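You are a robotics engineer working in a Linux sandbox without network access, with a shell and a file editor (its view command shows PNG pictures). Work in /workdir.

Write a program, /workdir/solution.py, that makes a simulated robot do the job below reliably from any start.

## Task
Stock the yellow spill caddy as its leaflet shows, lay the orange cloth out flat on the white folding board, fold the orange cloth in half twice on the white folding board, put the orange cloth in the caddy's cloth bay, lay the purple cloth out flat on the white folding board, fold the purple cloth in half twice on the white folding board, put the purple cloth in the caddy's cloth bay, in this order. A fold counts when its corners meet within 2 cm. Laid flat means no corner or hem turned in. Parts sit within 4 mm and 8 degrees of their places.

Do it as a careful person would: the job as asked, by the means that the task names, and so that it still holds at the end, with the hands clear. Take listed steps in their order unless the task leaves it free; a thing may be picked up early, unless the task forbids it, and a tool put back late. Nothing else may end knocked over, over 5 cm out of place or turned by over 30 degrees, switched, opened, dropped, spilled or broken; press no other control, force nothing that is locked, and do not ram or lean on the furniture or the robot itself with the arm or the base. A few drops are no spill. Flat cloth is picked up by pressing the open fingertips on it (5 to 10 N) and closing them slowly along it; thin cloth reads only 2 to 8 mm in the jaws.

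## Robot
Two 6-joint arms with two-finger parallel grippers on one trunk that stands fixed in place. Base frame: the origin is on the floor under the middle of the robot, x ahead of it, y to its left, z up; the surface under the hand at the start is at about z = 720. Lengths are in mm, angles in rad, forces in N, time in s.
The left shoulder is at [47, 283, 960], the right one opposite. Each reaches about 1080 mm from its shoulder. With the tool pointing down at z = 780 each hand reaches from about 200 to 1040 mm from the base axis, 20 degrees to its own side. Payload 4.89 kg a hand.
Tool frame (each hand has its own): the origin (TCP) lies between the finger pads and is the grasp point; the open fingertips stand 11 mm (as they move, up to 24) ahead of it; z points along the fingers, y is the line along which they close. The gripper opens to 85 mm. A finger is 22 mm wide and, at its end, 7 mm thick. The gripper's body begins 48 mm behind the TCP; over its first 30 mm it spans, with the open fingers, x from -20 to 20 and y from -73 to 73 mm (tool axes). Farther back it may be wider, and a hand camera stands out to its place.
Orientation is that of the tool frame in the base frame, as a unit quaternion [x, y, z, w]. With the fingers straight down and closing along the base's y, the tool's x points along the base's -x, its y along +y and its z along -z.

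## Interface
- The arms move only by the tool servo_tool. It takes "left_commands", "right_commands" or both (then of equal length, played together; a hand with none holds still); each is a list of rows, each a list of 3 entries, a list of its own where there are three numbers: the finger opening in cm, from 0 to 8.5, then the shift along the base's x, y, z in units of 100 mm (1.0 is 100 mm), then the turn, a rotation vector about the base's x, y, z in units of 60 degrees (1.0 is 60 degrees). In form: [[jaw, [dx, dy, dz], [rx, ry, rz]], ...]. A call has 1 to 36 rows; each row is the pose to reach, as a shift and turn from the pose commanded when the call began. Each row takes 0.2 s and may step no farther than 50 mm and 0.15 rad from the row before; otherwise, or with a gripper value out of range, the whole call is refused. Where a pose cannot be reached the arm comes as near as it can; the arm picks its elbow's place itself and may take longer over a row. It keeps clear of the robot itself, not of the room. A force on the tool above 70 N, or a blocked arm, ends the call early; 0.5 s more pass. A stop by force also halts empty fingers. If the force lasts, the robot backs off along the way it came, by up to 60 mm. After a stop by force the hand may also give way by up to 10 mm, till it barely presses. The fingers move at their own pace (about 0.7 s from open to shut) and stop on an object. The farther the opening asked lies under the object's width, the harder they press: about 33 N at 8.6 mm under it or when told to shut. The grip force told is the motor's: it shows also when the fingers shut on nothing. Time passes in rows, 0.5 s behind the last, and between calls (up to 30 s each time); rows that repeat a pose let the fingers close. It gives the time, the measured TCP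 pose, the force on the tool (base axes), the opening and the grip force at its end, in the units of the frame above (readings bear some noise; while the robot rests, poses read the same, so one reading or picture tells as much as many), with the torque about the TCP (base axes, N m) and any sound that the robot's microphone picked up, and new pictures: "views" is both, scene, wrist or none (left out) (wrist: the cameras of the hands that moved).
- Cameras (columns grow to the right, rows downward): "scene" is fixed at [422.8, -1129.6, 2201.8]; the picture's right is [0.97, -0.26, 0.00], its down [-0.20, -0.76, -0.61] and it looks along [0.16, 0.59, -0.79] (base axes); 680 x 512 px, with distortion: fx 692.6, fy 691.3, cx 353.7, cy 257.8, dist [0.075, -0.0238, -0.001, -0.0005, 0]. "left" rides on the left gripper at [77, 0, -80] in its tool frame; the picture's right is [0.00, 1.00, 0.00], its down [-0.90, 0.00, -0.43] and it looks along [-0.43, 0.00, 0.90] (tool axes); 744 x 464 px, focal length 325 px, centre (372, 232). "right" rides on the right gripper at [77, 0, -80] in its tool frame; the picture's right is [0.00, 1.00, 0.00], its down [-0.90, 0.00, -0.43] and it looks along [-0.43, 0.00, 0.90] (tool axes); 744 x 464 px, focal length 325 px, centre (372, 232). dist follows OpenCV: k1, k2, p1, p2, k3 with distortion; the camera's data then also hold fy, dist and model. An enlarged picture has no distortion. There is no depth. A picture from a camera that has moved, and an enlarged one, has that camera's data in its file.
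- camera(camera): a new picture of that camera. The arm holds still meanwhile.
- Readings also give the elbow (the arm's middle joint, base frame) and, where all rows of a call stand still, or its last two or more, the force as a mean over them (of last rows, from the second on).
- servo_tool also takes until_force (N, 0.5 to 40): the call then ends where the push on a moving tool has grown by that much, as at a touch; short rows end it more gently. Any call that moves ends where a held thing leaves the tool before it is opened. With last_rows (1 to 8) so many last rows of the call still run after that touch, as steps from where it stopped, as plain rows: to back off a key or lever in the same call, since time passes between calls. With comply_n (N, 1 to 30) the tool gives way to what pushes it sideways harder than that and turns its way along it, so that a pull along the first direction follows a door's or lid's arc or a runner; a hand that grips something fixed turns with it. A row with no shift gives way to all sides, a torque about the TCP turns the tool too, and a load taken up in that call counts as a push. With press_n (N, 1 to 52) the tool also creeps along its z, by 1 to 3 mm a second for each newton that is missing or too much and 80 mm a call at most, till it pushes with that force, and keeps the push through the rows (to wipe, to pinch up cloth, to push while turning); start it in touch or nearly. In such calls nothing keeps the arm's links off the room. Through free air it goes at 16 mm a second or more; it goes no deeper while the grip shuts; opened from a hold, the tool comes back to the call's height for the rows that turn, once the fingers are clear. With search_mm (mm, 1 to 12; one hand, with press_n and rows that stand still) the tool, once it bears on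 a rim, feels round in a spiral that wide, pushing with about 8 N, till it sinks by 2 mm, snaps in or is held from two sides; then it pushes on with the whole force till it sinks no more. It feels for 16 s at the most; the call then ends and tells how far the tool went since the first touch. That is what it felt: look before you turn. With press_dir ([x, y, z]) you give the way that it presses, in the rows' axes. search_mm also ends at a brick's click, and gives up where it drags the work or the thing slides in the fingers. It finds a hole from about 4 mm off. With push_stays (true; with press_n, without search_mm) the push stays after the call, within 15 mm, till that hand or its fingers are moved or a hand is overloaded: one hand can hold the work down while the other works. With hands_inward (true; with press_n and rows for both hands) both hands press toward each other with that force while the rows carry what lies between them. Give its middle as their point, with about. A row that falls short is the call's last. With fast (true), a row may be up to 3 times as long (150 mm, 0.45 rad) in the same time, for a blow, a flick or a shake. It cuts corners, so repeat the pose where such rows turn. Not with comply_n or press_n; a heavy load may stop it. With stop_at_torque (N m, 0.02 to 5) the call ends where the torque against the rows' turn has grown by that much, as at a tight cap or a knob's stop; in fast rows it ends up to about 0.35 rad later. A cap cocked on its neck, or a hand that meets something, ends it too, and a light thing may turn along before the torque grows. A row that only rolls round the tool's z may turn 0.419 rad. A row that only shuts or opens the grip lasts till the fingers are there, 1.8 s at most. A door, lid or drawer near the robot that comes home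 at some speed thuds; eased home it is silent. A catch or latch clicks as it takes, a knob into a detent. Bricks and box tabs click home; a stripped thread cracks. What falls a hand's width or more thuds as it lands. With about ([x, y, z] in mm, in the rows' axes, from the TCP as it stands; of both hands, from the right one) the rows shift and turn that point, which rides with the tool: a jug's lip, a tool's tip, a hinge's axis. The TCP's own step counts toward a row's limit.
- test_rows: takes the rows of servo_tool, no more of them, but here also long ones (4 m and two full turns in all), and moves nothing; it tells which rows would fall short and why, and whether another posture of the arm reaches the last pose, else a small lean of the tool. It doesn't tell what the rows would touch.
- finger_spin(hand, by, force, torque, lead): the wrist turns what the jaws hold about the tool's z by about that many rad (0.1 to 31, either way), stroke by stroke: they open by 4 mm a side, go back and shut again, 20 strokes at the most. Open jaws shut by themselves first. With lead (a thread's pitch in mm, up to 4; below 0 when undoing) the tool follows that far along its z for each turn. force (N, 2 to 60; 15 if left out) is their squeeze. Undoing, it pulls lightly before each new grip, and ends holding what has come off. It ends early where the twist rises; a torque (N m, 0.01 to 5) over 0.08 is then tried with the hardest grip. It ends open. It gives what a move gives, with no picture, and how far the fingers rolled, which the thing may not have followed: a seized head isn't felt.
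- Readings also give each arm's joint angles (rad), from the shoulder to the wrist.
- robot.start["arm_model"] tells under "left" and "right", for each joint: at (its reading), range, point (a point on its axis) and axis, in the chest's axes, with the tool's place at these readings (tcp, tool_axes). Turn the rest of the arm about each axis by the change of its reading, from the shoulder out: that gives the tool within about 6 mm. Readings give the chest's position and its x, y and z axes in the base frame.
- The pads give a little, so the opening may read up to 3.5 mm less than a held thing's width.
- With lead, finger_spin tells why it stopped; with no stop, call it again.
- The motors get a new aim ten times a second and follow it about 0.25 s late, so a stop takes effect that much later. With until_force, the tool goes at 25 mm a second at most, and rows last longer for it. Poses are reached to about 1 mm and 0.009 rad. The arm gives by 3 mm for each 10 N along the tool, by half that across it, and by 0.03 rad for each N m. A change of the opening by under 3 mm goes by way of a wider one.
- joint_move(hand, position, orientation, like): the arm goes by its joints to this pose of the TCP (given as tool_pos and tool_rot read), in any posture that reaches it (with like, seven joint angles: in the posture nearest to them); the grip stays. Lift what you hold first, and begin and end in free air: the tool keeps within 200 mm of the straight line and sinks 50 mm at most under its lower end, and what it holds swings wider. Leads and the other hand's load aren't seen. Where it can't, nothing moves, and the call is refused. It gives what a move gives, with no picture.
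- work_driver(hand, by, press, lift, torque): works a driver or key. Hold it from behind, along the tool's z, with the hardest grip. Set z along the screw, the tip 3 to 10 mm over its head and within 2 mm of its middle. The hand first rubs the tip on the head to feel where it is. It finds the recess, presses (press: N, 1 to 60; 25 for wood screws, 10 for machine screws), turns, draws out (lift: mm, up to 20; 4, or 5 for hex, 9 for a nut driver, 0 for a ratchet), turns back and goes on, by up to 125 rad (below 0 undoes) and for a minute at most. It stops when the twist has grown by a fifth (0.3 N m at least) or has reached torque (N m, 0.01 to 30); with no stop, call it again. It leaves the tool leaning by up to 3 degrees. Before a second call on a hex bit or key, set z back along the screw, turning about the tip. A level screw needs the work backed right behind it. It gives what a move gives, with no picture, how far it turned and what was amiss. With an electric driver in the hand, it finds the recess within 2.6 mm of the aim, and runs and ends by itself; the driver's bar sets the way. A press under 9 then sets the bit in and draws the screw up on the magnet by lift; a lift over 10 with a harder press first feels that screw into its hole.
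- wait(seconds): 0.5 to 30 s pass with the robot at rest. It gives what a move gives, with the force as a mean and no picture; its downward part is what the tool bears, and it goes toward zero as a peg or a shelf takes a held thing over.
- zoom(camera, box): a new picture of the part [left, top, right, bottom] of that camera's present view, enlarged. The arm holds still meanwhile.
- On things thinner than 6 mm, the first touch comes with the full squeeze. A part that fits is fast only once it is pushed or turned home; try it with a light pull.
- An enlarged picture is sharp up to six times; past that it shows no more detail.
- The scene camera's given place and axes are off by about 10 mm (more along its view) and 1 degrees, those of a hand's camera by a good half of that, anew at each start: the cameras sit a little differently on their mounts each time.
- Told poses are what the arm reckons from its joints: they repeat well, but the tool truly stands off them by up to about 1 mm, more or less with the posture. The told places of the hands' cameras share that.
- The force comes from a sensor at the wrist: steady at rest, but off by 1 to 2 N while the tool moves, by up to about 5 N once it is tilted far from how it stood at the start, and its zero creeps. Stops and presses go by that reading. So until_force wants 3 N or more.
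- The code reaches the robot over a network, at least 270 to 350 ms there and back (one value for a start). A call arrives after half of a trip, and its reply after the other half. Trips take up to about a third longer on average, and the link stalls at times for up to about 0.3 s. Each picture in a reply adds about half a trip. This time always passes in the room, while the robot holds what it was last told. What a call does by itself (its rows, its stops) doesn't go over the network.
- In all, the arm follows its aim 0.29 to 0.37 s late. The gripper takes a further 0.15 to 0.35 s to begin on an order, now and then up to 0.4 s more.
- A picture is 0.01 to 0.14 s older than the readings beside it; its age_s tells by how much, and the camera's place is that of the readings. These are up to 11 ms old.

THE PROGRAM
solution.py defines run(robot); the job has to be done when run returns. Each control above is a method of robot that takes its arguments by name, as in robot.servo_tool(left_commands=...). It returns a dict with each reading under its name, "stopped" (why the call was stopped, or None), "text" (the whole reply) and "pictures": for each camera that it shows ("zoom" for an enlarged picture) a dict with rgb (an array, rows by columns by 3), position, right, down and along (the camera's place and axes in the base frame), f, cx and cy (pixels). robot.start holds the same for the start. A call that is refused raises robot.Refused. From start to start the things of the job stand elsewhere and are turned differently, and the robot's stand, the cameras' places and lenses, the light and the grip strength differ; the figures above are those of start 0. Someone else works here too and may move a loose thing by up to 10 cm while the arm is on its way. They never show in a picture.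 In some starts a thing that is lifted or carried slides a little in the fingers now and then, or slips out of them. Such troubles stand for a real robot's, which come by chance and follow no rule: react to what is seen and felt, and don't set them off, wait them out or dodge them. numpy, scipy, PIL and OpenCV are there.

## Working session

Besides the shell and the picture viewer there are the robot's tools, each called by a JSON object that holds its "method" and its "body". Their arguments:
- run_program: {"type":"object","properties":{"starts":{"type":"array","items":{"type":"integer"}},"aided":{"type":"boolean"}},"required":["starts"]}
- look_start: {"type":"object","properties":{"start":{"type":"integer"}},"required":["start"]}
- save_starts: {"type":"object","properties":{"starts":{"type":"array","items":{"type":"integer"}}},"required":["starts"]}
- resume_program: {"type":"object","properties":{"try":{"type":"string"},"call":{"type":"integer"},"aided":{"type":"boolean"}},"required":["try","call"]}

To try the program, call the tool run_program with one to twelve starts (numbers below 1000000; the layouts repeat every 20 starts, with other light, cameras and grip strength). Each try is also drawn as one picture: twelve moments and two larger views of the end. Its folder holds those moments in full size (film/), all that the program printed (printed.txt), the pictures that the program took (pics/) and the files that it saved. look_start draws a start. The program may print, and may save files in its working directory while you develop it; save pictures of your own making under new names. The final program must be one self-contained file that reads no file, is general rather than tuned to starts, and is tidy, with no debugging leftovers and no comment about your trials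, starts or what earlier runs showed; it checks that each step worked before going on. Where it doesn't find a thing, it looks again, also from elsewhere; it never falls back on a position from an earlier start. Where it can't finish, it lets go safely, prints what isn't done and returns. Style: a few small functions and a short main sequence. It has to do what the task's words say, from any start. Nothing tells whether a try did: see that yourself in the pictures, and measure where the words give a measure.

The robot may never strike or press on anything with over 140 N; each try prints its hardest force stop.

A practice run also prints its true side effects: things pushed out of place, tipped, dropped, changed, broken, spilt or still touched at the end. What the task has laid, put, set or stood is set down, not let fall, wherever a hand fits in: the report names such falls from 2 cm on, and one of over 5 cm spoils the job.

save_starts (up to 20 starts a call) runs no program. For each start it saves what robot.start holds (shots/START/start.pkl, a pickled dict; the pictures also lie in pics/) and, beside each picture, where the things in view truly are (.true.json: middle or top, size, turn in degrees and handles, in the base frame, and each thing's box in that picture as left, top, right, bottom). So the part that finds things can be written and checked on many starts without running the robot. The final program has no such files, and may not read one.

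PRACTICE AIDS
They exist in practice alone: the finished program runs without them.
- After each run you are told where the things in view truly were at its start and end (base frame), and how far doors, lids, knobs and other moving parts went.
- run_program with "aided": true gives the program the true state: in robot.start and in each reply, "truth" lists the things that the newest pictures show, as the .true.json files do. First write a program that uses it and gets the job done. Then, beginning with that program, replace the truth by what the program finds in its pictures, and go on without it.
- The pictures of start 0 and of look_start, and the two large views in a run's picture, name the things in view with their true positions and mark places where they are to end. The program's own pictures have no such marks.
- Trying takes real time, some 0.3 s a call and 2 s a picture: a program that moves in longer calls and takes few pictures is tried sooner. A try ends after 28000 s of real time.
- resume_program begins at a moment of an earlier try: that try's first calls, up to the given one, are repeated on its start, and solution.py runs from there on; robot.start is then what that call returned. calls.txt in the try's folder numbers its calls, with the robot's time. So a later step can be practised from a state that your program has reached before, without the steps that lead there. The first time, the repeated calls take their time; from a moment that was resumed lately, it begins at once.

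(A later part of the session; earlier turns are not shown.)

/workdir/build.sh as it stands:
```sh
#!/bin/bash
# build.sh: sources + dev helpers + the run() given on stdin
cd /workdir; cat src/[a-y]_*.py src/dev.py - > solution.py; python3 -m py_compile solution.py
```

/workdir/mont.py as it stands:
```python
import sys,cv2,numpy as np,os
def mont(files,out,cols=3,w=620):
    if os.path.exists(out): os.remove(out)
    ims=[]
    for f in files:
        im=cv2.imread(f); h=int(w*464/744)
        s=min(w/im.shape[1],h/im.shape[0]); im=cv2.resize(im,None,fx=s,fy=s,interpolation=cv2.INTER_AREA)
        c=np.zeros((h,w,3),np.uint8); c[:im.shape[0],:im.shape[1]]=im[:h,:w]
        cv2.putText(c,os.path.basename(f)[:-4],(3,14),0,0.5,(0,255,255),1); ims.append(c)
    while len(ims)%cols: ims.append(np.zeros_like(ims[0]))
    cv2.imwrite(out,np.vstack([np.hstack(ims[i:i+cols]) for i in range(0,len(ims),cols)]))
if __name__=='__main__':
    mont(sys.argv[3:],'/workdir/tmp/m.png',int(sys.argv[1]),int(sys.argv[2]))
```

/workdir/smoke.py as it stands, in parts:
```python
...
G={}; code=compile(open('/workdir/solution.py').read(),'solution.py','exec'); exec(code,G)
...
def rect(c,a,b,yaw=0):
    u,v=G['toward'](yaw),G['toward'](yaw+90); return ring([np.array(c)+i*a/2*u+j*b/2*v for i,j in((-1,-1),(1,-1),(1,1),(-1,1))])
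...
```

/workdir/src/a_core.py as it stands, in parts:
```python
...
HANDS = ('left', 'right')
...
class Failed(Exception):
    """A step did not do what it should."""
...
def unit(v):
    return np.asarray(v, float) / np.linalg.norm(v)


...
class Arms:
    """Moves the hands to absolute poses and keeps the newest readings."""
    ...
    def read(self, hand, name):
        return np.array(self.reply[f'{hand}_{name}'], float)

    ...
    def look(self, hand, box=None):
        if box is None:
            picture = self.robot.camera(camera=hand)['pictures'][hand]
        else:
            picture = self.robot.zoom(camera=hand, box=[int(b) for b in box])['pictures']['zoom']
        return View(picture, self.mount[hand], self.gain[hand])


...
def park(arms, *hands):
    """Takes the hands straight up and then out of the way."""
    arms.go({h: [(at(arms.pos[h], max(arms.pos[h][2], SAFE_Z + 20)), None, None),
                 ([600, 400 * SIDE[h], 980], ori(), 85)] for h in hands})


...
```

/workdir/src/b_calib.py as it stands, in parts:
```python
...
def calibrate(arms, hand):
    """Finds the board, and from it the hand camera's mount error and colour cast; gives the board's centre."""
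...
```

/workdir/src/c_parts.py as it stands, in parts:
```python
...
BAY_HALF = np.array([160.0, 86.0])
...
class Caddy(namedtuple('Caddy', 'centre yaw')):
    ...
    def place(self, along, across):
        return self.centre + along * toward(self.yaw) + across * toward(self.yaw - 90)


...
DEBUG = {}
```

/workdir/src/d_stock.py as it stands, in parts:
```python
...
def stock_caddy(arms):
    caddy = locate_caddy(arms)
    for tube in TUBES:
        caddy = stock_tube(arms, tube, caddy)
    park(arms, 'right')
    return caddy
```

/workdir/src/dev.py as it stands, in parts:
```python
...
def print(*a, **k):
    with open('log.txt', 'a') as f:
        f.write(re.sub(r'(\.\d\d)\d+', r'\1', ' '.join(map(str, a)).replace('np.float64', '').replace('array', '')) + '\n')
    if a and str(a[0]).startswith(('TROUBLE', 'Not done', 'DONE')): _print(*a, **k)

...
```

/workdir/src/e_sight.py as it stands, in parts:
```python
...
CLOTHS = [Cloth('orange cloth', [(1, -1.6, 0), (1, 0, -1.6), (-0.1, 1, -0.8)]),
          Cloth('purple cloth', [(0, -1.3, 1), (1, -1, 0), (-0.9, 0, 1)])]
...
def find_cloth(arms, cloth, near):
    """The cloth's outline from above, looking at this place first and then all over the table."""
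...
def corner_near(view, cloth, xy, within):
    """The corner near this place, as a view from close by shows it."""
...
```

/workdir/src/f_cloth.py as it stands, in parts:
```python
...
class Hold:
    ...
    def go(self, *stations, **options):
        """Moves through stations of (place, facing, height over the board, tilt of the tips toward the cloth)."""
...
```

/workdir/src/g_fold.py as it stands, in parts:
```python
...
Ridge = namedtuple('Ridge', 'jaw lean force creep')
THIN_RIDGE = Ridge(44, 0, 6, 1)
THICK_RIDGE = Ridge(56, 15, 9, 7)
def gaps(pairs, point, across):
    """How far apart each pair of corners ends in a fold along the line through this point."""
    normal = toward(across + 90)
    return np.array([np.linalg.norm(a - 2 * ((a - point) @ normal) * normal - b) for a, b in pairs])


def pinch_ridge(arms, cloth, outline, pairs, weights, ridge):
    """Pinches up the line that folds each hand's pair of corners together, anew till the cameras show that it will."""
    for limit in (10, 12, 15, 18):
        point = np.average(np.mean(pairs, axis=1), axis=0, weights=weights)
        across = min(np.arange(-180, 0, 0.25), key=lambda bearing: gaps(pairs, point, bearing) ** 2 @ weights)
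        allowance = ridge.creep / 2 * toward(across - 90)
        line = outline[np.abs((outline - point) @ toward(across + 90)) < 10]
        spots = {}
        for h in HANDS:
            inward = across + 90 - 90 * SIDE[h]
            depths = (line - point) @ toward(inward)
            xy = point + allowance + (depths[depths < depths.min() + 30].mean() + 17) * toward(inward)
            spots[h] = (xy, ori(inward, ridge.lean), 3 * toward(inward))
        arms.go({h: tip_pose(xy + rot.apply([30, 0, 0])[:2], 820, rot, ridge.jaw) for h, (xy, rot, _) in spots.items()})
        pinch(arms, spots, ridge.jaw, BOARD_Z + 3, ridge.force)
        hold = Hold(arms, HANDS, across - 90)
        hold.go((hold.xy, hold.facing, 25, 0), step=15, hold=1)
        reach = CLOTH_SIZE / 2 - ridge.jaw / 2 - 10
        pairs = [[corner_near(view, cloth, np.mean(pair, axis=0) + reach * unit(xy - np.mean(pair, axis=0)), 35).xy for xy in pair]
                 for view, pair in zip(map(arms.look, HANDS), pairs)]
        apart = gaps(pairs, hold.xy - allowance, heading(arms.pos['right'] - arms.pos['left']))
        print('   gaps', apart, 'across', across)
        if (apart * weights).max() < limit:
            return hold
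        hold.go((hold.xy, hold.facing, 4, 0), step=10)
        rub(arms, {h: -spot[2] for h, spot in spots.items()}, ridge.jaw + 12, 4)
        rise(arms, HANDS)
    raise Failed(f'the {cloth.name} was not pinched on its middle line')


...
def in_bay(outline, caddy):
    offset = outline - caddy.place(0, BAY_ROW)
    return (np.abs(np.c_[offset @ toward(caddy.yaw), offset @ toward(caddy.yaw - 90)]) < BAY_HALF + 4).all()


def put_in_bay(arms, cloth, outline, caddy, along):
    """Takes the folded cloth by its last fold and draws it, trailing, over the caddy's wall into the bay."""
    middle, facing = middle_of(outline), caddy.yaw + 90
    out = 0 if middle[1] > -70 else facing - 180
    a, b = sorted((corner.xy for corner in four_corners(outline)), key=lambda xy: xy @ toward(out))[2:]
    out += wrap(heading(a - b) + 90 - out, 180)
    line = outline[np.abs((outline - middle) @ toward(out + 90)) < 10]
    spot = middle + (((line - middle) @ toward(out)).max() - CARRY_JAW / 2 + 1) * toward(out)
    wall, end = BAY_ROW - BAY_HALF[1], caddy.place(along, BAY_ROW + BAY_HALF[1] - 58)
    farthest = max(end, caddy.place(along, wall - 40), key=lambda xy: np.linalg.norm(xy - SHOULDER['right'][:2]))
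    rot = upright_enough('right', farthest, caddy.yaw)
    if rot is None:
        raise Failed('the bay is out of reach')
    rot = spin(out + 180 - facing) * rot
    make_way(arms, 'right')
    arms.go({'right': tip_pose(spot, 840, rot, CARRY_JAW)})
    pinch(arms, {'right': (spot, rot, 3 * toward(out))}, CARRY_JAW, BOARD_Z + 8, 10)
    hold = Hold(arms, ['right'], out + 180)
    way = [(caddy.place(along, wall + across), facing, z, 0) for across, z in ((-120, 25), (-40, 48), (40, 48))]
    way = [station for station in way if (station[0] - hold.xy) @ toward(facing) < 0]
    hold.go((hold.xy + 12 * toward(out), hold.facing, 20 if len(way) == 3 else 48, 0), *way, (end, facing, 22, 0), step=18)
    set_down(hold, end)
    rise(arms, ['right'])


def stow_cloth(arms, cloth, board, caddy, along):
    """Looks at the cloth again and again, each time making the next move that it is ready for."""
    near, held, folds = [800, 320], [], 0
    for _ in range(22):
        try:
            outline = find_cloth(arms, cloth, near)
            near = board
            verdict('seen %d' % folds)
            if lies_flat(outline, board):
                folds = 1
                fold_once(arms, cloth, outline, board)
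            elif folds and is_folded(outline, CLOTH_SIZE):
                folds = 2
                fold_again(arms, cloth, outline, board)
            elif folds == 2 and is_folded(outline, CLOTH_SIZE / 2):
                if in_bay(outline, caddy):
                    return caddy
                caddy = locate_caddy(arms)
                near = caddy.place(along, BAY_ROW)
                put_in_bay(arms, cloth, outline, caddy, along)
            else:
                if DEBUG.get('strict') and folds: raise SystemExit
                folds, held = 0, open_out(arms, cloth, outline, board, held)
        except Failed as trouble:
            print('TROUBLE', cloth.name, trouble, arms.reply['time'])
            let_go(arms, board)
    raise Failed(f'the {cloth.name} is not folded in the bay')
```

```bash
cd /workdir && ls runs | head -30 | tr '\n' ' '; cat tmp/f_cloth_foldB.py | sed -n '/^def fold/,$p' | head -70; for r in 022 024 026 028 029 030 031; do echo "--- $r"; sed -n '/^def run/,$p' runs/${r}_start0/solution.py | cut -c1-170 | head -24; done
```

```text
002_start1 003_start0 004_start0 005_start0 006_start0 007_start0 008_start0 009_start0 010_start0 011_start0 012_start0 013_start0 014_start0 015_start0 016_start0 017_start0 018_start0 019_start0 020_start0 021_start0 022_start0 023_start0 024_start0 025_start0 026_start0 027_start0 028_start0 029_start0 030_start0 031_start0 def fold_once(arms, cloth, outline, board):
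    """Hangs the cloth by its near corners, lays half of it down, and sets the held corners on the lying ones."""
    corners = four_corners(outline)
    pair = pinch_corners(arms, cloth, {'left': corners[3], 'right': corners[0]})
    hold = Hold(arms, HANDS, heading(pair['left'].xy - pair['right'].xy) - 90)
    hold.offset = {h: (TAUT_SPAN / 2 - 4) * unit(offset) for h, offset in hold.offset.items()}
    way = toward(FOLD_WAY)
    hem = board - 68 * way
    hold.go(*((hold.xy + s * toward(hold.facing), hold.facing, z, 0) for s, z in ((0, 28), (30, 100), (60, 300))),
            (hem - 64 * way, FOLD_WAY, 300, 0), step=30, hold=3)
    hold.go(*((hem + s * way, FOLD_WAY, z, 0) for s, z in ((-44, 257), (36, 187), (126, 125), (106, 100), (56, 67))), step=18, hold=1)
    lying = [corner_under(arms, h, cloth, hem + SIDE[h] * CLOTH_SIZE / 2 * toward(FOLD_WAY + 90), 90).xy for h in HANDS]
    facing = heading(lying[0] - lying[1]) - 90
    target = np.mean(lying, axis=0) + (BITE - 2) * toward(facing)
    hold.go((target + 8 * toward(facing), facing, 22, 0), (target, facing, 6, 0), step=15)
    rub(arms, {h: 8 * toward(facing + 90 * SIDE[h]) for h in HANDS}, CORNER_JAW + 4, 3)
    rise(arms, HANDS)


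def fold_again(arms, cloth, outline, board):
    """Lifts the strip by its middle line, and draws it over the table's edge onto the board."""
    corners = sorted(four_corners(outline), key=lambda c: c.xy @ toward(FOLD_WAY))
    ends = {'left': (corners[0].xy + corners[1].xy) / 2, 'right': (corners[2].xy + corners[3].xy) / 2}
    across = unit(ends['right'] - ends['left'])
    spots = {}
    for h, end in ends.items():
        line = outline[np.abs((outline - end) @ [across[1], -across[0]]) < 8]
        depth = np.sort((line - end) @ across * SIDE[h])[:12].mean() + 20
        spots[h] = (end + SIDE[h] * depth * across, ori(heading(SIDE[h] * across), 15), [0, 0])
    arms.go({h: tip_pose(xy - 40 * SIDE[h] * across, 840, rot, 56) for h, (xy, rot, _) in spots.items()})
    pinch(arms, spots, 56, BOARD_Z + 4, 10)
    hold = Hold(arms, HANDS, heading(across) - 90)
    hold.go(*((hold.xy, hold.facing, z, 0) for z in (22, 162)), *((board - [260, 30], 180, z, 0) for z in (162, 62)), step=28, hold=2)
    hold.go(*((board + [x, -30], 180, z, 0) for x, z in ((-185, 42), (-85, 27), (-5, 14), (15, 9))), step=20)
    arms.go({h: [(None, None, 30)] * 3 + [(arms.pos[h] + shift, None, None) for shift in ([25, 0, 8], [35, 0, 70])] for h in HANDS}, step=20)
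--- 022
def run(robot):
    A = Arms(robot)
    t0=time.time()
    FL,NL,NR,FR=np.array([[899, 169], [628, 159], [631, -120], [906, -102]],float)
    A.go(left=([*NL,860],ori(-45),36))
    trial(A,'left',NL+[22,-22],ori(-45),36,5)
    trial(A,'left',FL+[-22,-22],ori(45),36,5)
    t=overview(A,'orange',p=(770,30,960))
    A.go(left=([700,300,1000],ori(0),85),right=([*NR,860],ori(0),36))
    trial(A,'right',NR+[28,18],ori(90),40,5)
    print(time.time()-t0)
--- 024
def run(robot):
    A = Arms(robot)
    t0=time.time()
    t=A.cloth('orange','left')
    yc=25
    g={'left':np.array([846,yc]),'right':np.array([746,yc])}
    R={'left':ori(180-1e-3,0),'right':ori(0,20,0)}
    A.go(left=([846,200,950],ori(-90),60))
    A.go(left=([846,yc,850],R['left'],60),right=([700,-100,900],R['right'],60))
    A.go(right=(low_tcp([746,yc,820],R['right'],60),None,None)); A.show('over')
    pinch7(A,{h:(g[h],R[h]) for h in HANDS},jaw=60,n=6,force=9,z=727,views='wrist')
    P=dict(A.pos)
    def both(pts,**kw): return A.go(**{h:[(P[h]+[0,y,z-12],None,None) for y,z in pts] for h in HANDS},**kw)
    both([(0,150)],step=25,hold=3,views='both'); A.show('hang'); A.cloth('orange',box=BOX)
    both([(-30,135),(0,105),(40,60),(70,25),(85,10)],step=18,views='wrist'); A.show('laid')
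    A.go(**{h:(A.pos[h]+[0,0,1],None,40) for h in HANDS},hold=3,views='wrist'); A.show('open')
    A.go(**{h:(A.pos[h]+[0,0,80],None,None) for h in HANDS},step=25)
    A.go(right=([650,-350,1000],ori(0),85))
    A.go(left=([800,100,950],ori(-90),85))
    t=overview(A,'orange',p=(780,50,900)); spread(t)
    print(time.time()-t0)
--- 026
def run(robot):
    A = Arms(robot)
    t0=time.time()
    t=A.cloth('orange','left')
    xc=770
    g={'left':np.array([xc,124]),'right':np.array([xc,28])}
    R={'left':ori(-90,15,-90),'right':ori(90,15,90)}
    A.go(left=([xc,200,900],R['left'],60),right=([xc,-60,900],R['right'],60))
    pinch7(A,{h:(g[h],R[h]) for h in HANDS},jaw=60,n=6,force=9,z=727,views='both')
    P=dict(A.pos)
    def both(pts,**kw): return A.go(**{h:[(P[h]+[x,0,z-12],None,None) for x,z in pts] for h in HANDS},**kw)
    both([(0,150)],step=25,hold=3,views='wrist'); A.show('hang'); A.cloth('orange',box=BOX)
    both([(-30,135),(0,105),(40,60),(70,25),(85,10)],step=18,views='wrist'); A.show('laid')
    A.go(**{h:(A.pos[h]+[0,0,1],None,40) for h in HANDS},hold=3,views='wrist'); A.show('open')
    A.go(**{h:(A.pos[h]+[0,0,80],None,None) for h in HANDS},step=25)
    A.go(right=([650,-350,1000],ori(0),85))
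    t=overview(A,'orange',p=(780,50,900)); spread(t)
    print(time.time()-t0)
--- 028
def run(robot):
    A = Arms(robot)
    t0=time.time()
    FL,NL,NR,FR=np.array([[899, 169], [628, 159], [631, -120], [906, -102]],float)
    f,n=(FL+FR)/2,(NL+NR)/2; e=unit(f-n); a=ang(e)
    g={'left':f-e*16,'right':n+e*8}
    R={'left':ori(a,12,a),'right':ori(a)}
    A.go(left=([880,60,880],R['left'],40),right=([630,0,880],R['right'],40))
    d=np.array([e[1],-e[0]])
    fold(A,g,R,d,-110,105)
    A.go(right=([650,-250,950],ori(60),60))
    t=overview(A,'orange',p=(770,0,960)); spread(t)
    c=np.array(t['own_corners'])[:,:2]; f,n=(c[0]+c[3])/2,(c[1]+c[2])/2; e=unit(f-n); a=ang(e); d=np.array([e[1],-e[0]]); m=(f+n)/2
    g={'left':m+d*12,'right':m+d*118}
    R={'left':ori(a-90,15,a-90),'right':ori(a+90,15,a+90)}
    A.go(left=([*(g['left']+[0,60]),900],R['left'],56),right=([*(g['right']-[0,60]),900],R['right'],56))
    fold(A,g,R,e,-105,110,jaw=56,force=10,z=727,H=160,views='wrist')
    A.go(right=([650,-350,1000],ori(0),85))
    t=overview(A,'orange',p=(800,-20,900)); spread(t)
    print(time.time()-t0)
--- 029
def run(robot):
    A = Arms(robot)
    t0=time.time()
    FL,NL,NR,FR=np.array([[899, 169], [628, 159], [631, -120], [906, -102]],float)
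    f,n=(FL+FR)/2,(NL+NR)/2; e=unit(f-n); a=ang(e)
    g={'left':f-e*28,'right':n+e*12}
    R={'left':ori(a,10,a),'right':ori(a)}
    A.go(left=([870,60,880],R['left'],40),right=([630,0,880],R['right'],40))
    d=np.array([e[1],-e[0]])
    fold(A,g,R,d,-110,100)
    A.go(right=([650,-250,950],ori(60),60))
    t=overview(A,'orange',p=(750,20,960)); spread(t)
    c=np.array(t['own_corners'])[:,:2]; f,n=(c[0]+c[3])/2,(c[1]+c[2])/2; e=unit(f-n); a=ang(e); d=np.array([e[1],-e[0]]); m=(f+n)/2
    g={'left':m+d*18,'right':m+d*112}
    R={'left':ori(a-90,15,a-90),'right':ori(a+90,15,a+90)}
    A.go(left=([*(g['left']+[0,60]),900],R['left'],56),right=([*(g['right']-[0,60]),900],R['right'],56))
    fold(A,g,R,e,-105,110,jaw=56,force=10,z=727,H=160,views='wrist')
    A.go(right=([650,-350,1000],ori(0),85))
    t=overview(A,'orange',p=(780,0,900)); spread(t)
    print(time.time()-t0)
--- 030
def run(robot):
    A = Arms(robot)
    t0=time.time()
    A.jaw={h:0 for h in HANDS}
    corners(A,box=ZB)
    # let go loosely, then press and spread
    A.go(**{h:(A.pos[h]-[0,0,3],None,None) for h in HANDS}); A.show('down')
    A.jaws(HANDS,0,pre=2,press_n=3); A.show('press')
    S={'left':1,'right':-1}
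    A.play({h:[(A.pos[h]+[0,S[h]*i*1.0,0],A.rot[h],i*7) for i in range(1,7)]+[(A.pos[h]+[0,S[h]*6,0],A.rot[h],42)]*2 for h in HANDS},press_n=3,views='wrist'); A.show('spr
    corners(A,box=ZB)
    A.go(**{h:(A.pos[h]+[0,0,60],None,None) for h in HANDS},step=25)
    t=overview(A,'orange',p=(740,30,930),other={'right':([650,-350,1000],ori(0),85)}); spread(t)
    print(time.time()-t0)
--- 031
def run(robot):
    A = Arms(robot)
    t0=time.time()
    FL,NL,NR,FR=np.array([[899, 169], [628, 159], [631, -120], [906, -102]],float)
    mid,a=foldB(A,{'left':NL,'right':NR},-50,np.array([772,45])-dirv(-50)*68)
    A.go(right=([650,-250,950],ori(45),60))
    t=overview(A,'orange',p=(740,40,960)); spread(t)
    c=np.array(t['own_corners'])[:,:2]; o=(c[2]+c[3])/2; a=ang((c[0]+c[1])/2-o)-90
    foldB(A,{'left':o,'right':o+dirv(a)*133},0,[700,0],lean=18,jaw=40,force=10,z=727,lying='left',views='wrist')
    A.go(right=([650,-350,1000],ori(0),85))
    t=overview(A,'orange',p=(760,0,900)); spread(t)
    print(time.time()-t0)
```

```bash
cd /workdir && for r in 030 031 032 033 034; do echo "--- $r"; cat runs/${r}_start0/printed.txt | cut -c1-200 | grep -i -v "^ *press\|^ *rub" | tail -22; done; sed -n '/^def foldB/,/^def run/p' runs/031_start0/solution.py | cut -c1-200 | head -40
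```

```text
--- 030
    corners [[696, 182, 728], [700, 169, 737], [704, -89, 728], [706, -95, 725]] open 0.48 top 749.0
down t=105.4 l p=[723.6, 152.8, 750.4] F=[0.0, -0.7, 0.3] w=2.7 g=4; r p=[725.4, -65.6, 751.0] F=[0.5, 0.1, 0.5] w=2.7 g=4; 
spread t=109.8 l p=[723.3, 158.8, 747.3] F=[0.5, -1.2, 2.1] w=42.9 g=0; r p=[725.5, -71.5, 748.0] F=[-0.3, 0.0, 1.8] w=41.6 g=0; 
    corners [[695, 184, 727], [704, 179, 727], [701, -88, 724], [707, -96, 725]] open 0.51 top 743.0
    {'centre': [769, 40, 727], 'top_z': 743.0, 'own_corners': [[696, 184, 728], [704, 179, 729], [703, -90, 725], [707, -95, 724]], 'lies_open': 0.5}
    pair dists [  9. 274. 279. 269. 274.   6.]
39.66447114944458
--- 031
    corners [[811, 227, 789], [775, 244, 1027], [572, 78, 1013], [600, 55, 786]] open 0.21 top 1027.0
half t=98.7 l p=[841.0, 131.7, 813.7] F=[-0.4, -0.4, -0.5] w=2.4 g=33; r p=[674.6, -7.5, 812.8] F=[0.6, 0.0, 0.0] w=2.4 g=28; 
    corners [[842, 195, 729], [846, 160, 803], [643, -6, 788], [635, 15, 724]] open 0.5 top 803.0
laid t=101.5 l p=[832.6, 161.9, 752.4] F=[-0.1, -0.7, -0.1] w=2.4 g=32; r p=[669.5, 19.4, 752.1] F=[0.7, -0.7, 0.1] w=2.4 g=28; 
    corners [[839, 201, 726], [837, 191, 741], [638, 20, 727], [635, 13, 724]] open 0.48 top 752.0
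spread t=106.3 l p=[838.5, 166.6, 747.6] F=[-0.1, -0.6, 1.8] w=42.1 g=0; r p=[663.8, 14.2, 748.0] F=[0.6, -0.3, 1.6] w=42.1 g=0; 
    {'centre': [777, 55, 727], 'top_z': 743.0, 'own_corners': [[835, 204, 729], [840, 197, 731], [635, 19, 726], [635, 12, 724]], 'lies_open': 0.52}
    pair dists [  9. 272. 277. 272. 276.   7.]
pinch t=125.0 l p=[669.2, 5.4, 750.3] F=[-5.5, 5.7, 9.5] w=2.7 g=33; r p=[718.5, -49.5, 750.5] F=[5.5, -5.4, 8.8] w=3.2 g=5; 
unload t=126.6 l p=[669.4, 5.7, 750.9] F=[-4.3, 5.7, 1.6] w=2.7 g=33; r p=[718.0, -49.1, 751.4] F=[3.6, -6.1, 0.3] w=3.2 g=4; 
again t=128.4 l p=[669.5, 5.7, 750.9] F=[-3.8, 5.3, 1.0] w=2.7 g=32; r p=[717.3, -49.3, 751.6] F=[3.4, -5.8, 0.7] w=2.4 g=33; 
    corners [[835, 190, 729], [840, 182, 731], [646, 8, 736], [647, 5, 737]] open 0.43 top 752.0
hang t=135.2 l p=[630.7, 38.2, 1040.3] F=[-0.9, 1.6, 1.0] w=2.7 g=33; r p=[629.1, -37.4, 1038.8] F=[1.0, -2.1, -0.6] w=2.4 g=33; 
    corners [[645, 69, 763], [672, 78, 796], [615, 55, 1026], [611, 47, 1026]] open 0.11 top 1035.0
half t=141.2 l p=[741.1, 37.6, 813.1] F=[-0.5, -1.9, 0.2] w=2.7 g=33; r p=[741.7, -38.7, 815.5] F=[0.3, 0.7, 0.4] w=2.4 g=33; 
    corners [[649, 32, 724], [721, 77, 726], [726, 55, 798], [722, 47, 799]] open 0.26 top 808.0
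laid t=144.3 l p=[698.7, 31.8, 753.4] F=[0.6, -3.8, 0.4] w=2.7 g=32; r p=[698.8, -45.4, 754.8] F=[1.0, 3.2, 3.1] w=2.4 g=33; 
    corners [[645, 29, 728], [720, 78, 725], [683, 49, 739], [679, 41, 740]] open 0.25 top 757.0
spread t=149.4 l p=[699.5, 40.0, 748.9] F=[-0.4, -1.1, 1.2] w=44.3 g=0; r p=[698.6, -54.2, 753.0] F=[-0.4, -0.2, 0.4] w=44.0 g=0; 
    {'centre': [746, -3, 732], 'top_z': 754.0, 'own_corners': [[644, 28, 724], [721, 77, 726], [683, 64, 727], [677, 56, 729]], 'lies_open': 0.28}
    pair dists [91. 53. 44. 40. 49. 10.]
287.8881051540375
--- 032
    corners [[835, 204, 729], [840, 197, 731], [635, 19, 726], [635, 12, 724]] open 0.52 top 743.0
pinch t=132.8 l p=[747.2, 96.9, 750.9] F=[0.7, -0.9, 10.4] w=7.6 g=4; r p=[816.3, 20.9, 751.1] F=[-1.7, -0.5, 10.4] w=7.3 g=4; 
unload t=135.1 l p=[746.2, 96.3, 751.0] F=[0.6, -0.3, 3.9] w=7.3 g=3; r p=[816.2, 21.1, 751.3] F=[0.2, 0.2, 3.2] w=3.2 g=31; 
again t=137.5 l p=[746.1, 96.5, 751.3] F=[1.0, -1.1, 3.2] w=4.1 g=32; r p=[816.1, 21.2, 751.3] F=[0.4, 0.2, 3.3] w=3.2 g=32; 
    corners [[818, 183, 727], [823, 176, 727], [656, 35, 726], [661, 32, 724]] open 0.4 top 755.0
    corners [[818, 183, 727], [823, 176, 727], [656, 35, 726], [661, 32, 724]] open 0.4 top 755.0
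hang t=142.8 l p=[654.8, 51.6, 907.0] F=[0.4, -1.7, -0.6] w=4.1 g=33; r p=[654.6, -51.5, 907.6] F=[0.1, 1.0, -0.2] w=3.2 g=32; 
    corners [[681, 55, 767], [678, 47, 773], [641, 58, 772], [657, 51, 772]] open 0.11 top 911.0
laid t=147.7 l p=[869.5, 51.5, 756.6] F=[-0.3, -1.4, 1.5] w=4.1 g=33; r p=[869.8, -52.3, 756.4] F=[-0.7, 1.2, 1.9] w=3.2 g=32; 
    corners [[765, 67, 724], [807, 71, 725], [757, 67, 729], [764, 60, 730]] open 0.23 top 760.0
    {'centre': [832, -1, 730], 'top_z': 751.0, 'own_corners': [[765, 67, 724], [806, 71, 725], [760, 67, 729], [764, 60, 730]], 'lies_open': 0.27}
    pair dists [41.  7.  9. 46. 44.  8.]
184.30366349220276
--- 033
low t=147.8 l p=[525.0, 51.4, 809.3] F=[0.2, -1.9, -0.3] w=4.1 g=32; r p=[524.5, -52.4, 808.4] F=[0.3, 1.5, 0.2] w=3.2 g=31; 
    corners [[553, 56, 670], [549, 48, 675], [514, 59, 675], [530, 53, 675]] open 0.1 top 812.0
    corners [[580, 60, 655], [587, 52, 665], [559, 61, 662], [569, 58, 664]] open 0.12 top 793.0
laid t=154.6 l p=[800.0, 51.7, 756.7] F=[0.3, -1.4, 1.4] w=4.1 g=32; r p=[799.8, -51.6, 756.4] F=[-1.0, 0.8, 2.4] w=3.2 g=32; 
    corners [[687, 61, 725], [698, 58, 724], [687, 67, 729], [694, 61, 728]] open 0.23 top 760.0
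    {'centre': [757, 0, 728], 'top_z': 742.0, 'own_corners': [[683, 60, 725], [694, 57, 724], [683, 65, 730], [690, 60, 729]], 'lies_open': 0.28}
    pair dists [11.  7.  8. 15.  7.  9.]
100.34829926490784
--- 034
pinch t=180.3 l p=[699.6, 300.2, 999.7] F=[-0.2, 0.0, -0.2] w=84.8 g=0; r p=[765.9, -0.0, 750.7] F=[-2.2, 0.3, 9.4] w=9.2 g=33; 
unload t=181.9 l p=[699.8, 300.2, 999.5] F=[0.0, -0.2, 0.1] w=84.8 g=0; r p=[766.0, -0.4, 751.2] F=[0.0, 0.1, 2.9] w=9.2 g=32; 
    corners [[738, 50, 724], [743, 41, 737], [723, 50, 730], [728, 40, 730]] open 0.18 top 763.0
hang t=185.7 l p=[699.8, 300.2, 999.5] F=[0.4, -0.2, -0.5] w=84.8 g=0; r p=[775.4, -0.5, 950.0] F=[-0.1, 0.0, -0.4] w=8.9 g=30; 
    corners [[743, 42, 910], [751, 38, 928], [728, 41, 914], [734, 34, 916]] open 0.13 top 956.0
over t=191.4 l p=[699.8, 300.2, 999.5] F=[-0.1, -0.3, 0.0] w=84.8 g=0; r p=[940.5, -404.8, 825.6] F=[0.2, -0.4, 0.1] w=8.4 g=30; 
    corners [[917, -357, 785], [924, -362, 803], [903, -354, 789], [907, -363, 791]] open 0.14 top 831.0
down t=194.6 l p=[699.7, 300.2, 999.6] F=[-0.3, -0.3, -0.1] w=84.8 g=0; r p=[889.1, -393.5, 758.5] F=[0.4, -0.2, 5.6] w=8.9 g=31; 
    corners [[872, -347, 725], [871, -352, 733], [854, -346, 725], [858, -355, 725]] open 0.19 top 766.0
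spread t=199.9 l p=[699.9, 300.2, 999.5] F=[0.1, -0.4, -0.2] w=84.8 g=0; r p=[853.7, -386.1, 746.4] F=[0.7, -0.2, 0.9] w=72.1 g=0; 
    corners [[870, -340, 725], [866, -346, 730], [854, -346, 725], [858, -345, 725]] open 0.19 top 763.0
    {'centre': [893, -394, 736], 'top_z': 765.0, 'own_corners': [[870, -340, 725], [867, -346, 730], [854, -346, 725], [858, -345, 725]], 'lies_open': 0.2}
    pair dists [ 8. 17. 13. 14. 10.  4.]
174.4422686100006
def foldB(A,C,head,edge_mid,lean=0,k=21,jaw=38,force=8,z=724,lying=None,name='orange',views=None):
    """C: hand->corner xy; head: heading for the lay; edge_mid: where the lying edge should land"""
    V={'views':views} if views else {}
    e=unit(C['left']-C['right']); n=np.array([e[1],-e[0]]); a0=ang(n)
    g={h:C[h]+k*n-SG[h]*k*e for h in HANDS}
    R={h:ori(a0-SG[h]*45,lean,a0-SG[h]*45) for h in HANDS}
    A.go(**{h:([*(g[h]+SG[h]*30*e),860],R[h],jaw) for h in HANDS})
    grab(A,{h:(g[h],R[h],-SG[h]*e*jaw*0.35) for h in HANDS},jaw=jaw,force=force,z=z)
    corners(A,name,box=ZB)
    z0={h:A.pos[h][2]-2 for h in HANDS}
    A.go(**{h:(A.pos[h]+[0,0,25],None,None) for h in HANDS},hold=1)
    tips={h:A.pos[h]+A.rot[h].apply([0,0,24]) for h in HANDS}
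    w=np.linalg.norm((tips['left']-tips['right'])[:2])/2+3
    m0=(tips['left']+tips['right'])[:2]/2
    def pose(h,m,a,zz):
        Rn=rz(a-a0)*R[h]; p=tcp([*(m+SG[h]*w*dirv(a+90)),0],Rn,0); p[2]=z0[h]+zz
        return (p,Rn,None)
    def both(pts,**kw):
        r=A.go(**{h:[pose(h,*p) for p in pts] for h in HANDS},**kw); assert not r['stopped'] and 'out of reach' not in r['text']
    N=dirv(head); M=np.array(edge_mid,float)
    both([(m0+30*n,a0,100),(m0+90*n,a0,290),(M-64*N,head,290)],step=30,hold=3); A.show('hang'); corners(A,name,box=ZB)
    both([(M+s*N,head,zz) for s,zz in [(-44,255),(36,185),(116,130),(96,100),(46,65)]],step=18,**V); A.show('half')
    c=corners(A,name,box=ZB)
    lo=c[np.argsort(c[:,2])[:2],:2]
    if lying=='left': a=head; mid=lo.mean(0)-dirv(a+90)*(w+k+7)
    else:
        lo=lo[np.argsort(-lo@dirv(head+90))]; mid=lo.mean(0); a=ang(lo[0]-lo[1])-90
    T=mid+dirv(a)*(k-2)
    both([(T+dirv(a)*8,a,20),(T,a,4)],step=15,**V); A.show('laid'); corners(A,name,box=ZB)
    unpinch(A,HANDS,jaw=jaw+4,out={h:SG[h]*dirv(a+90)*8 for h in HANDS},views=views)
    return mid,a
def run(robot):
```

```bash
cd /workdir && for r in 046 047 048 049 050; do echo "--- $r"; cat runs/${r}_start0/log.txt | cut -c1-170 | grep  "true\|==\|close\|pinched\|gaps" | tail -14; done
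```

```text
--- 046
      true [[928, 171, 732], [653, 161, 726], [658, -116, 729], [930, -106, 724]] open 0.99 top 734.0 d [275 394 277 277 385 272]
   close look left [655.4 162.5] Corner(xy=([654.2, 158.5]), inward=(-46.97), angle=(86.37), blunt=(0.32))
   close look right [ 659.7 -114.3] Corner(xy=([ 660.4, -113.2]), inward=(47.78), angle=(92.05), blunt=(0.86))
   pinched t=218.7 l [674 124 749] F[0 0 0] w1.9 g31; r [680 -78 749] F[ 1 -1  1] w2.4 g32; 
      true [[713, 283, 772], [731, 282, 1038], [541, 130, 1038], [552, 93, 806]] open 0.18 top 1042.0 d [267 352 251 243 349 235]
      true [[719, 279, 771], [731, 282, 1038], [541, 130, 1038], [552, 79, 809]] open 0.17 top 1042.0 d [267 354 263 243 355 235]
      true [[779, 196, 725], [851, 141, 804], [660, -13, 805], [614, -27, 728]] open 0.55 top 809.0 d [120 253 277 245 300  91]
      true [[779, 196, 725], [851, 141, 803], [660, -13, 805], [614, -27, 728]] open 0.55 top 809.0 d [120 253 277 245 300  91]
   close look left [848.5 172.1] Corner(xy=([778.7, 195.4]), inward=(-85.58), angle=(73.95), blunt=(1.21))
--- 047
      true [[928, 171, 732], [653, 161, 726], [658, -116, 729], [930, -106, 724]] open 0.99 top 734.0 d [275 394 277 277 385 272]
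   close look left [655.7 162.6] Corner(xy=([654.3, 158.6]), inward=(-47.00), angle=(86.36), blunt=(0.62))
   close look right [ 659.6 -114.3] Corner(xy=([ 660.4, -113.2]), inward=(47.69), angle=(92.24), blunt=(0.91))
   pinched t=218.8 l [675 124 750] F[ 0 -1  0] w1.9 g31; r [680 -79 749] F[ 0 -1  1] w2.4 g33; 
      true [[715, 286, 772], [731, 281, 1037], [542, 132, 1036], [540, 111, 806]] open 0.16 top 1041.0 d [266 351 250 241 345 231]
      true [[722, 283, 772], [731, 281, 1037], [542, 132, 1036], [538, 112, 807]] open 0.16 top 1041.0 d [265 353 254 241 345 230]
      true [[759, 159, 725], [850, 140, 805], [662, -10, 803], [654, -99, 729]] open 0.49 top 808.0 d [123 210 279 241 318 116]
      true [[759, 159, 725], [850, 140, 804], [662, -10, 803], [654, -99, 729]] open 0.49 top 808.0 d [122 210 279 241 318 116]
   close look left [848.5 172.1] Corner(xy=([758.3, 158. ]), inward=(-72.25), angle=(73.94), blunt=(1.30))
--- 048
      true [[715, 286, 772], [731, 281, 1037], [542, 132, 1036], [540, 111, 806]] open 0.16 top 1041.0 d [266 351 250 241 345 231]
      true [[694, 149, 805], [700, 151, 1066], [695, -91, 1066], [718, -113, 836]] open 0.17 top 1070.0 d [261 355 265 242 351 232]
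      true [[695, 150, 805], [700, 151, 1066], [695, -91, 1066], [715, -112, 836]] open 0.16 top 1070.0 d [261 355 265 242 350 232]
--- 049
   pinched t=218.7 l [675 124 749] F[0 0 0] w2.4 g33; r [680 -79 749] F[ 1 -1  1] w2.4 g32; 
      true [[765, 222, 771], [783, 220, 1039], [591, 73, 1036], [589, 70, 806]] open 0.17 top 1041.0 d [269 350 235 242 338 230]
      true [[763, 224, 771], [783, 220, 1039], [591, 73, 1036], [586, 61, 807]] open 0.18 top 1041.0 d [269 350 243 242 343 229]
      true [[789, 187, 724], [861, 129, 806], [668, -18, 803], [630, -42, 728]] open 0.53 top 808.0 d [124 251 279 243 298  87]
   close look left [848.5 172.1] Corner(xy=([788.8, 185.8]), inward=(-86.12), angle=(74.13), blunt=(1.58))
   close look right [634.   -7.9] Corner(xy=([631.4, -41.2]), inward=(8.35), angle=(80.34), blunt=(0.93))
      true [[774, 193, 724], [783, 170, 744], [636, -23, 742], [632, -43, 729]] open 0.49 top 747.0 d [ 32 257 275 243 262  24]
      true [[774, 193, 725], [783, 170, 744], [636, -23, 743], [632, -43, 729]] open 0.49 top 747.0 d [ 31 257 275 243 262  25]
      true [[793, 197, 724], [800, 181, 726], [635, -24, 734], [636, -34, 728]] open 0.52 top 743.0 d [ 18 272 279 263 270  12]
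   pinched t=272.0 l [730  70 752] F[ 2 -1  4] w5.1 g20; r [811   8 751] F[0 1 3] w4.3 g27; 
      true [[529, 69, 662], [530, 59, 680], [504, 56, 675], [511, 46, 657]] open 0.1 top 808.0 d [21 31 30 27 33 22]
      true [[527, 69, 662], [529, 58, 680], [503, 56, 675], [510, 46, 657]] open 0.1 top 808.0 d [21 30 29 27 32 22]
      true [[690, 73, 726], [712, 71, 724], [694, 64, 735], [680, 50, 730]] open 0.23 top 758.0 d [22 13 25 22 39 20]
      true [[691, 74, 726], [712, 71, 724], [703, 69, 734], [682, 52, 730]] open 0.27 top 745.0 d [21 15 24 14 36 27]
--- 050
      true [[928, 171, 732], [653, 161, 726], [658, -116, 729], [930, -106, 724]] open 0.99 top 734.0 d [275 394 277 277 385 272]
   pinched t=225.9 l [793 136 749] F[ 0 -2  3] w1.9 g6; r [793 -97 749] F[0 0 3] w2.4 g32; 
      true [[906, 177, 727], [662, 155, 726], [682, -119, 729], [911, -104, 724]] open 0.87 top 738.0 d [245 371 281 275 359 230]
      true [[526, 197, 664], [526, 172, 639], [536, -105, 672], [541, -84, 662]] open 0.12 top 797.0 d [ 35 302 281 279 257  24]
      true [[523, 197, 664], [524, 172, 639], [536, -105, 672], [541, -84, 662]] open 0.12 top 797.0 d [ 35 302 282 279 258  24]
      true [[846, 171, 724], [808, 171, 726], [644, -54, 730], [648, -32, 727]] open 0.52 top 745.0 d [ 38 302 284 278 258  23]
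      true [[846, 171, 724], [808, 171, 726], [643, -52, 730], [648, -31, 727]] open 0.54 top 737.0 d [ 38 302 283 277 258  22]
   pinched t=269.6 l [732  56 750] F[ 1 -2  2] w3.2 g33; r [819  -7 751] F[0 0 2] w3.2 g33; 
      true [[836, 155, 724], [790, 151, 726], [655, -26, 730], [661, -10, 724]] open 0.44 top 753.0 d [ 46 256 241 223 206  18]
      true [[542, 31, 643], [531, 67, 681], [507, 63, 675], [515, 65, 686]] open 0.1 top 811.0 d [53 57 61 25 17 14]
      true [[542, 31, 643], [531, 67, 681], [506, 63, 675], [515, 65, 686]] open 0.1 top 811.0 d [53 58 61 26 17 14]
      true [[670, 25, 725], [708, 67, 727], [690, 67, 732], [703, 62, 726]] open 0.25 top 761.0 d [57 47 50 19  7 15]
      true [[669, 25, 725], [706, 66, 727], [689, 67, 733], [701, 62, 726]] open 0.29 top 751.0 d [55 47 49 18  6 15]
```

```bash
cd /workdir && ls runs/052_start0/pics/*.png | tail -32 | xargs -n1 basename | tr '\n' ' '; python3 mont.py 2 760 $(ls runs/052_start0/pics/*zoom*.png | tail -4)
```

```text
235_right.png 240_right.png 247_right.png 250_left.png 253_left.png 254_zoom.png 261_left.png 262_right.png 276_left.png 277_right.png 289_left.png 290_right.png 302_left.png 303_right.png 310_left.png 311_zoom.png 318_left.png 320_right.png 331_left.png 332_right.png 344_left.png 345_right.png 358_left.png 359_right.png 366_left.png 367_zoom.png 369_right.png 382_right.png 383_zoom.png 385_right.png 397_right.png 398_zoom.png 
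```

View /workdir/tmp/m.png

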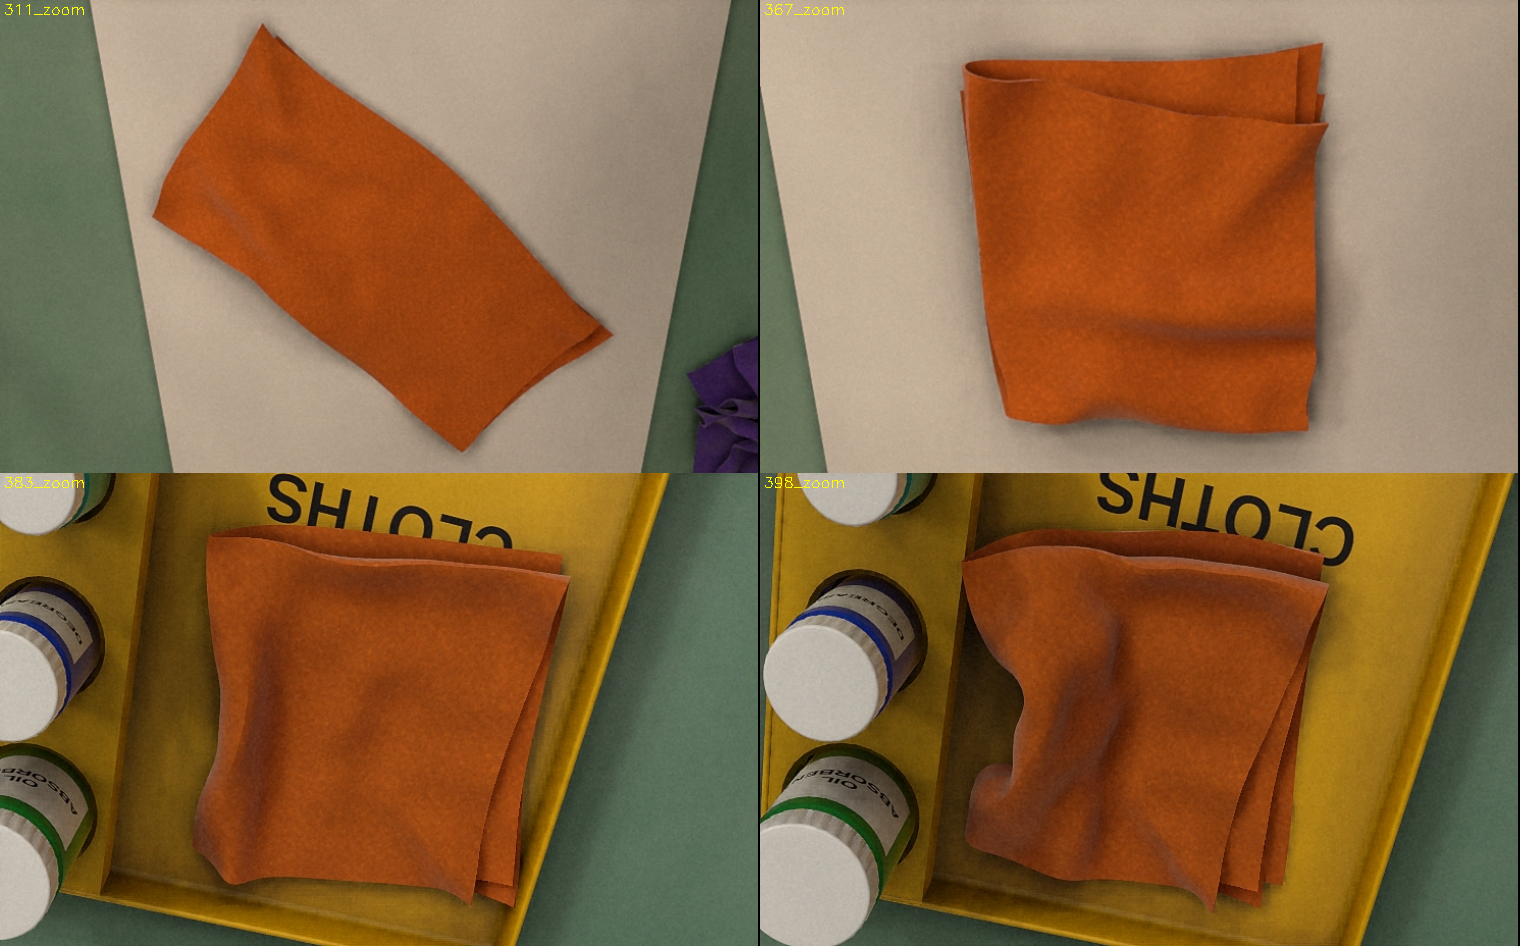

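```bash
cd /workdir && python3 - <<'E'
import re
p='src/g_fold.py'; s=open(p).read()
s=s.replace("THIN_RIDGE = Ridge(44, 0, 6, 1)","THIN_RIDGE = Ridge(44, 0, 6, 3)")
s=s.replace("for limit in (10, 12, 15, 18):","for limit in (24, 28):")
old=s[s.index("        pairs = [[corner_near(view"):s.index("        apart = gaps(")]
new='''        pairs = [[corner_near(arms_view, cloth, np.mean(pair, axis=0) + reach * unit(xy - np.mean(pair, axis=0)), 35).xy
                  if weight == 1 else xy for xy in pair] for arms_view, pair, weight in zip(map(arms.look, HANDS), pairs, weights)]
'''
s=s.replace(old,new)
s=s.replace("if (apart * weights).max() < limit:","if apart[np.equal(weights, 1)].max() < limit:")
s=s.replace("< BAY_HALF + 4).all()","< BAY_HALF + 12).all()")
s=s.replace("BAY_ROW + BAY_HALF[1] - 58)","BAY_ROW + BAY_HALF[1] - 46)")
s=s.replace("(end, facing, 22, 0), step=18)","(end, facing, 22, -9), step=18)")
s=s.replace("""step=28, hold=2)
    hold.go(*((board + [x, y], 180, z, 0) for x, z in ((-185, 42), (-85, 27))), *stations, step=20)
""","""step=28, hold=2)
    peek(arms, 'hang')
    hold.go(*((board + [x, y], 180, z, 0) for x, z in ((-185, 42), (-85, 27))), *stations, step=20)
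    peek(arms, 'landed')
""")
s=s.replace("""        try:
            outline = find_cloth(arms, cloth, near)""","""        if arms.reply['time'] > DEBUG.get('cap', 1e9): raise Failed('time cap')
        try:
            outline = find_cloth(arms, cloth, near)""")
open(p,'w').write(s)
p='src/dev.py'; s=open(p).read()
s+='''
def peek(arms, tag, hand='left'):
    if DEBUG.get('cloth'):
        print('   peek', tag); arms.look(hand)
'''
open(p,'w').write(s)
E
cat > tmp/full.py <<'E'

def run(robot):
    global THICK_RIDGE
    arms = Arms(robot); DEBUG['cap'] = 1150
    variant = int(abs(arms.pos['left'][0]) * 10) % 4
    try:
        park(arms, *HANDS)
        board = np.mean([calibrate(arms, hand) for hand in HANDS], axis=0)
        print('CAL', board, arms.mount, arms.gain)
        caddy = stock_caddy(arms)
        print('CADDY', caddy, arms.reply['time'])
        for cloth, along in zip(CLOTHS, (78, -78)):
            DEBUG['cloth'] = cloth.name; DEBUG.pop('true', None)
            THICK_RIDGE = [Ridge(56, 15, 9, 7), Ridge(42, 15, 9, 7), Ridge(56, 15, 5, 7), Ridge(42, 15, 5, 7)][variant % 4]
            print('VARIANT', cloth.name, THICK_RIDGE); variant += 1
            caddy = stow_cloth(arms, cloth, board, caddy, along)
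            print('DONE', cloth.name, arms.reply['time'])
    except (Failed, robot.Refused) as trouble:
        print('Not done:', trouble)
    park(arms, *HANDS)
E
./build.sh < tmp/full.py; cat > tmp/script.py <<'E'
CAD=G['Caddy'](np.array([891.,-406]),-12.)
seq=[x for a in (78,-78) for x in (rect([790,28],275,275),rect([765,30],138,277,-42),rect([745,0],138,138),rect(CAD.place(a,-31),138,138,-12))]
G['find_cloth']=lambda *a: seq.pop(0)
G['stock_caddy']=G['locate_caddy']=lambda *a: CAD
G['calibrate']=lambda *a: np.array([785.,30])
G['corner_near']=lambda view,cloth,xy,w: G['Corner'](np.array(xy),0,90,1)
E
python3 smoke.py
```

```text
DONE orange cloth 79.10000000000001
DONE purple cloth 156.5
smoke ok 159 [('right', 'go', 'put_in_bay', 'stretch', (950, -250, 750)), ('right', 'go', 'put_in_bay', 'stretch', (950, -200, 750))]
```

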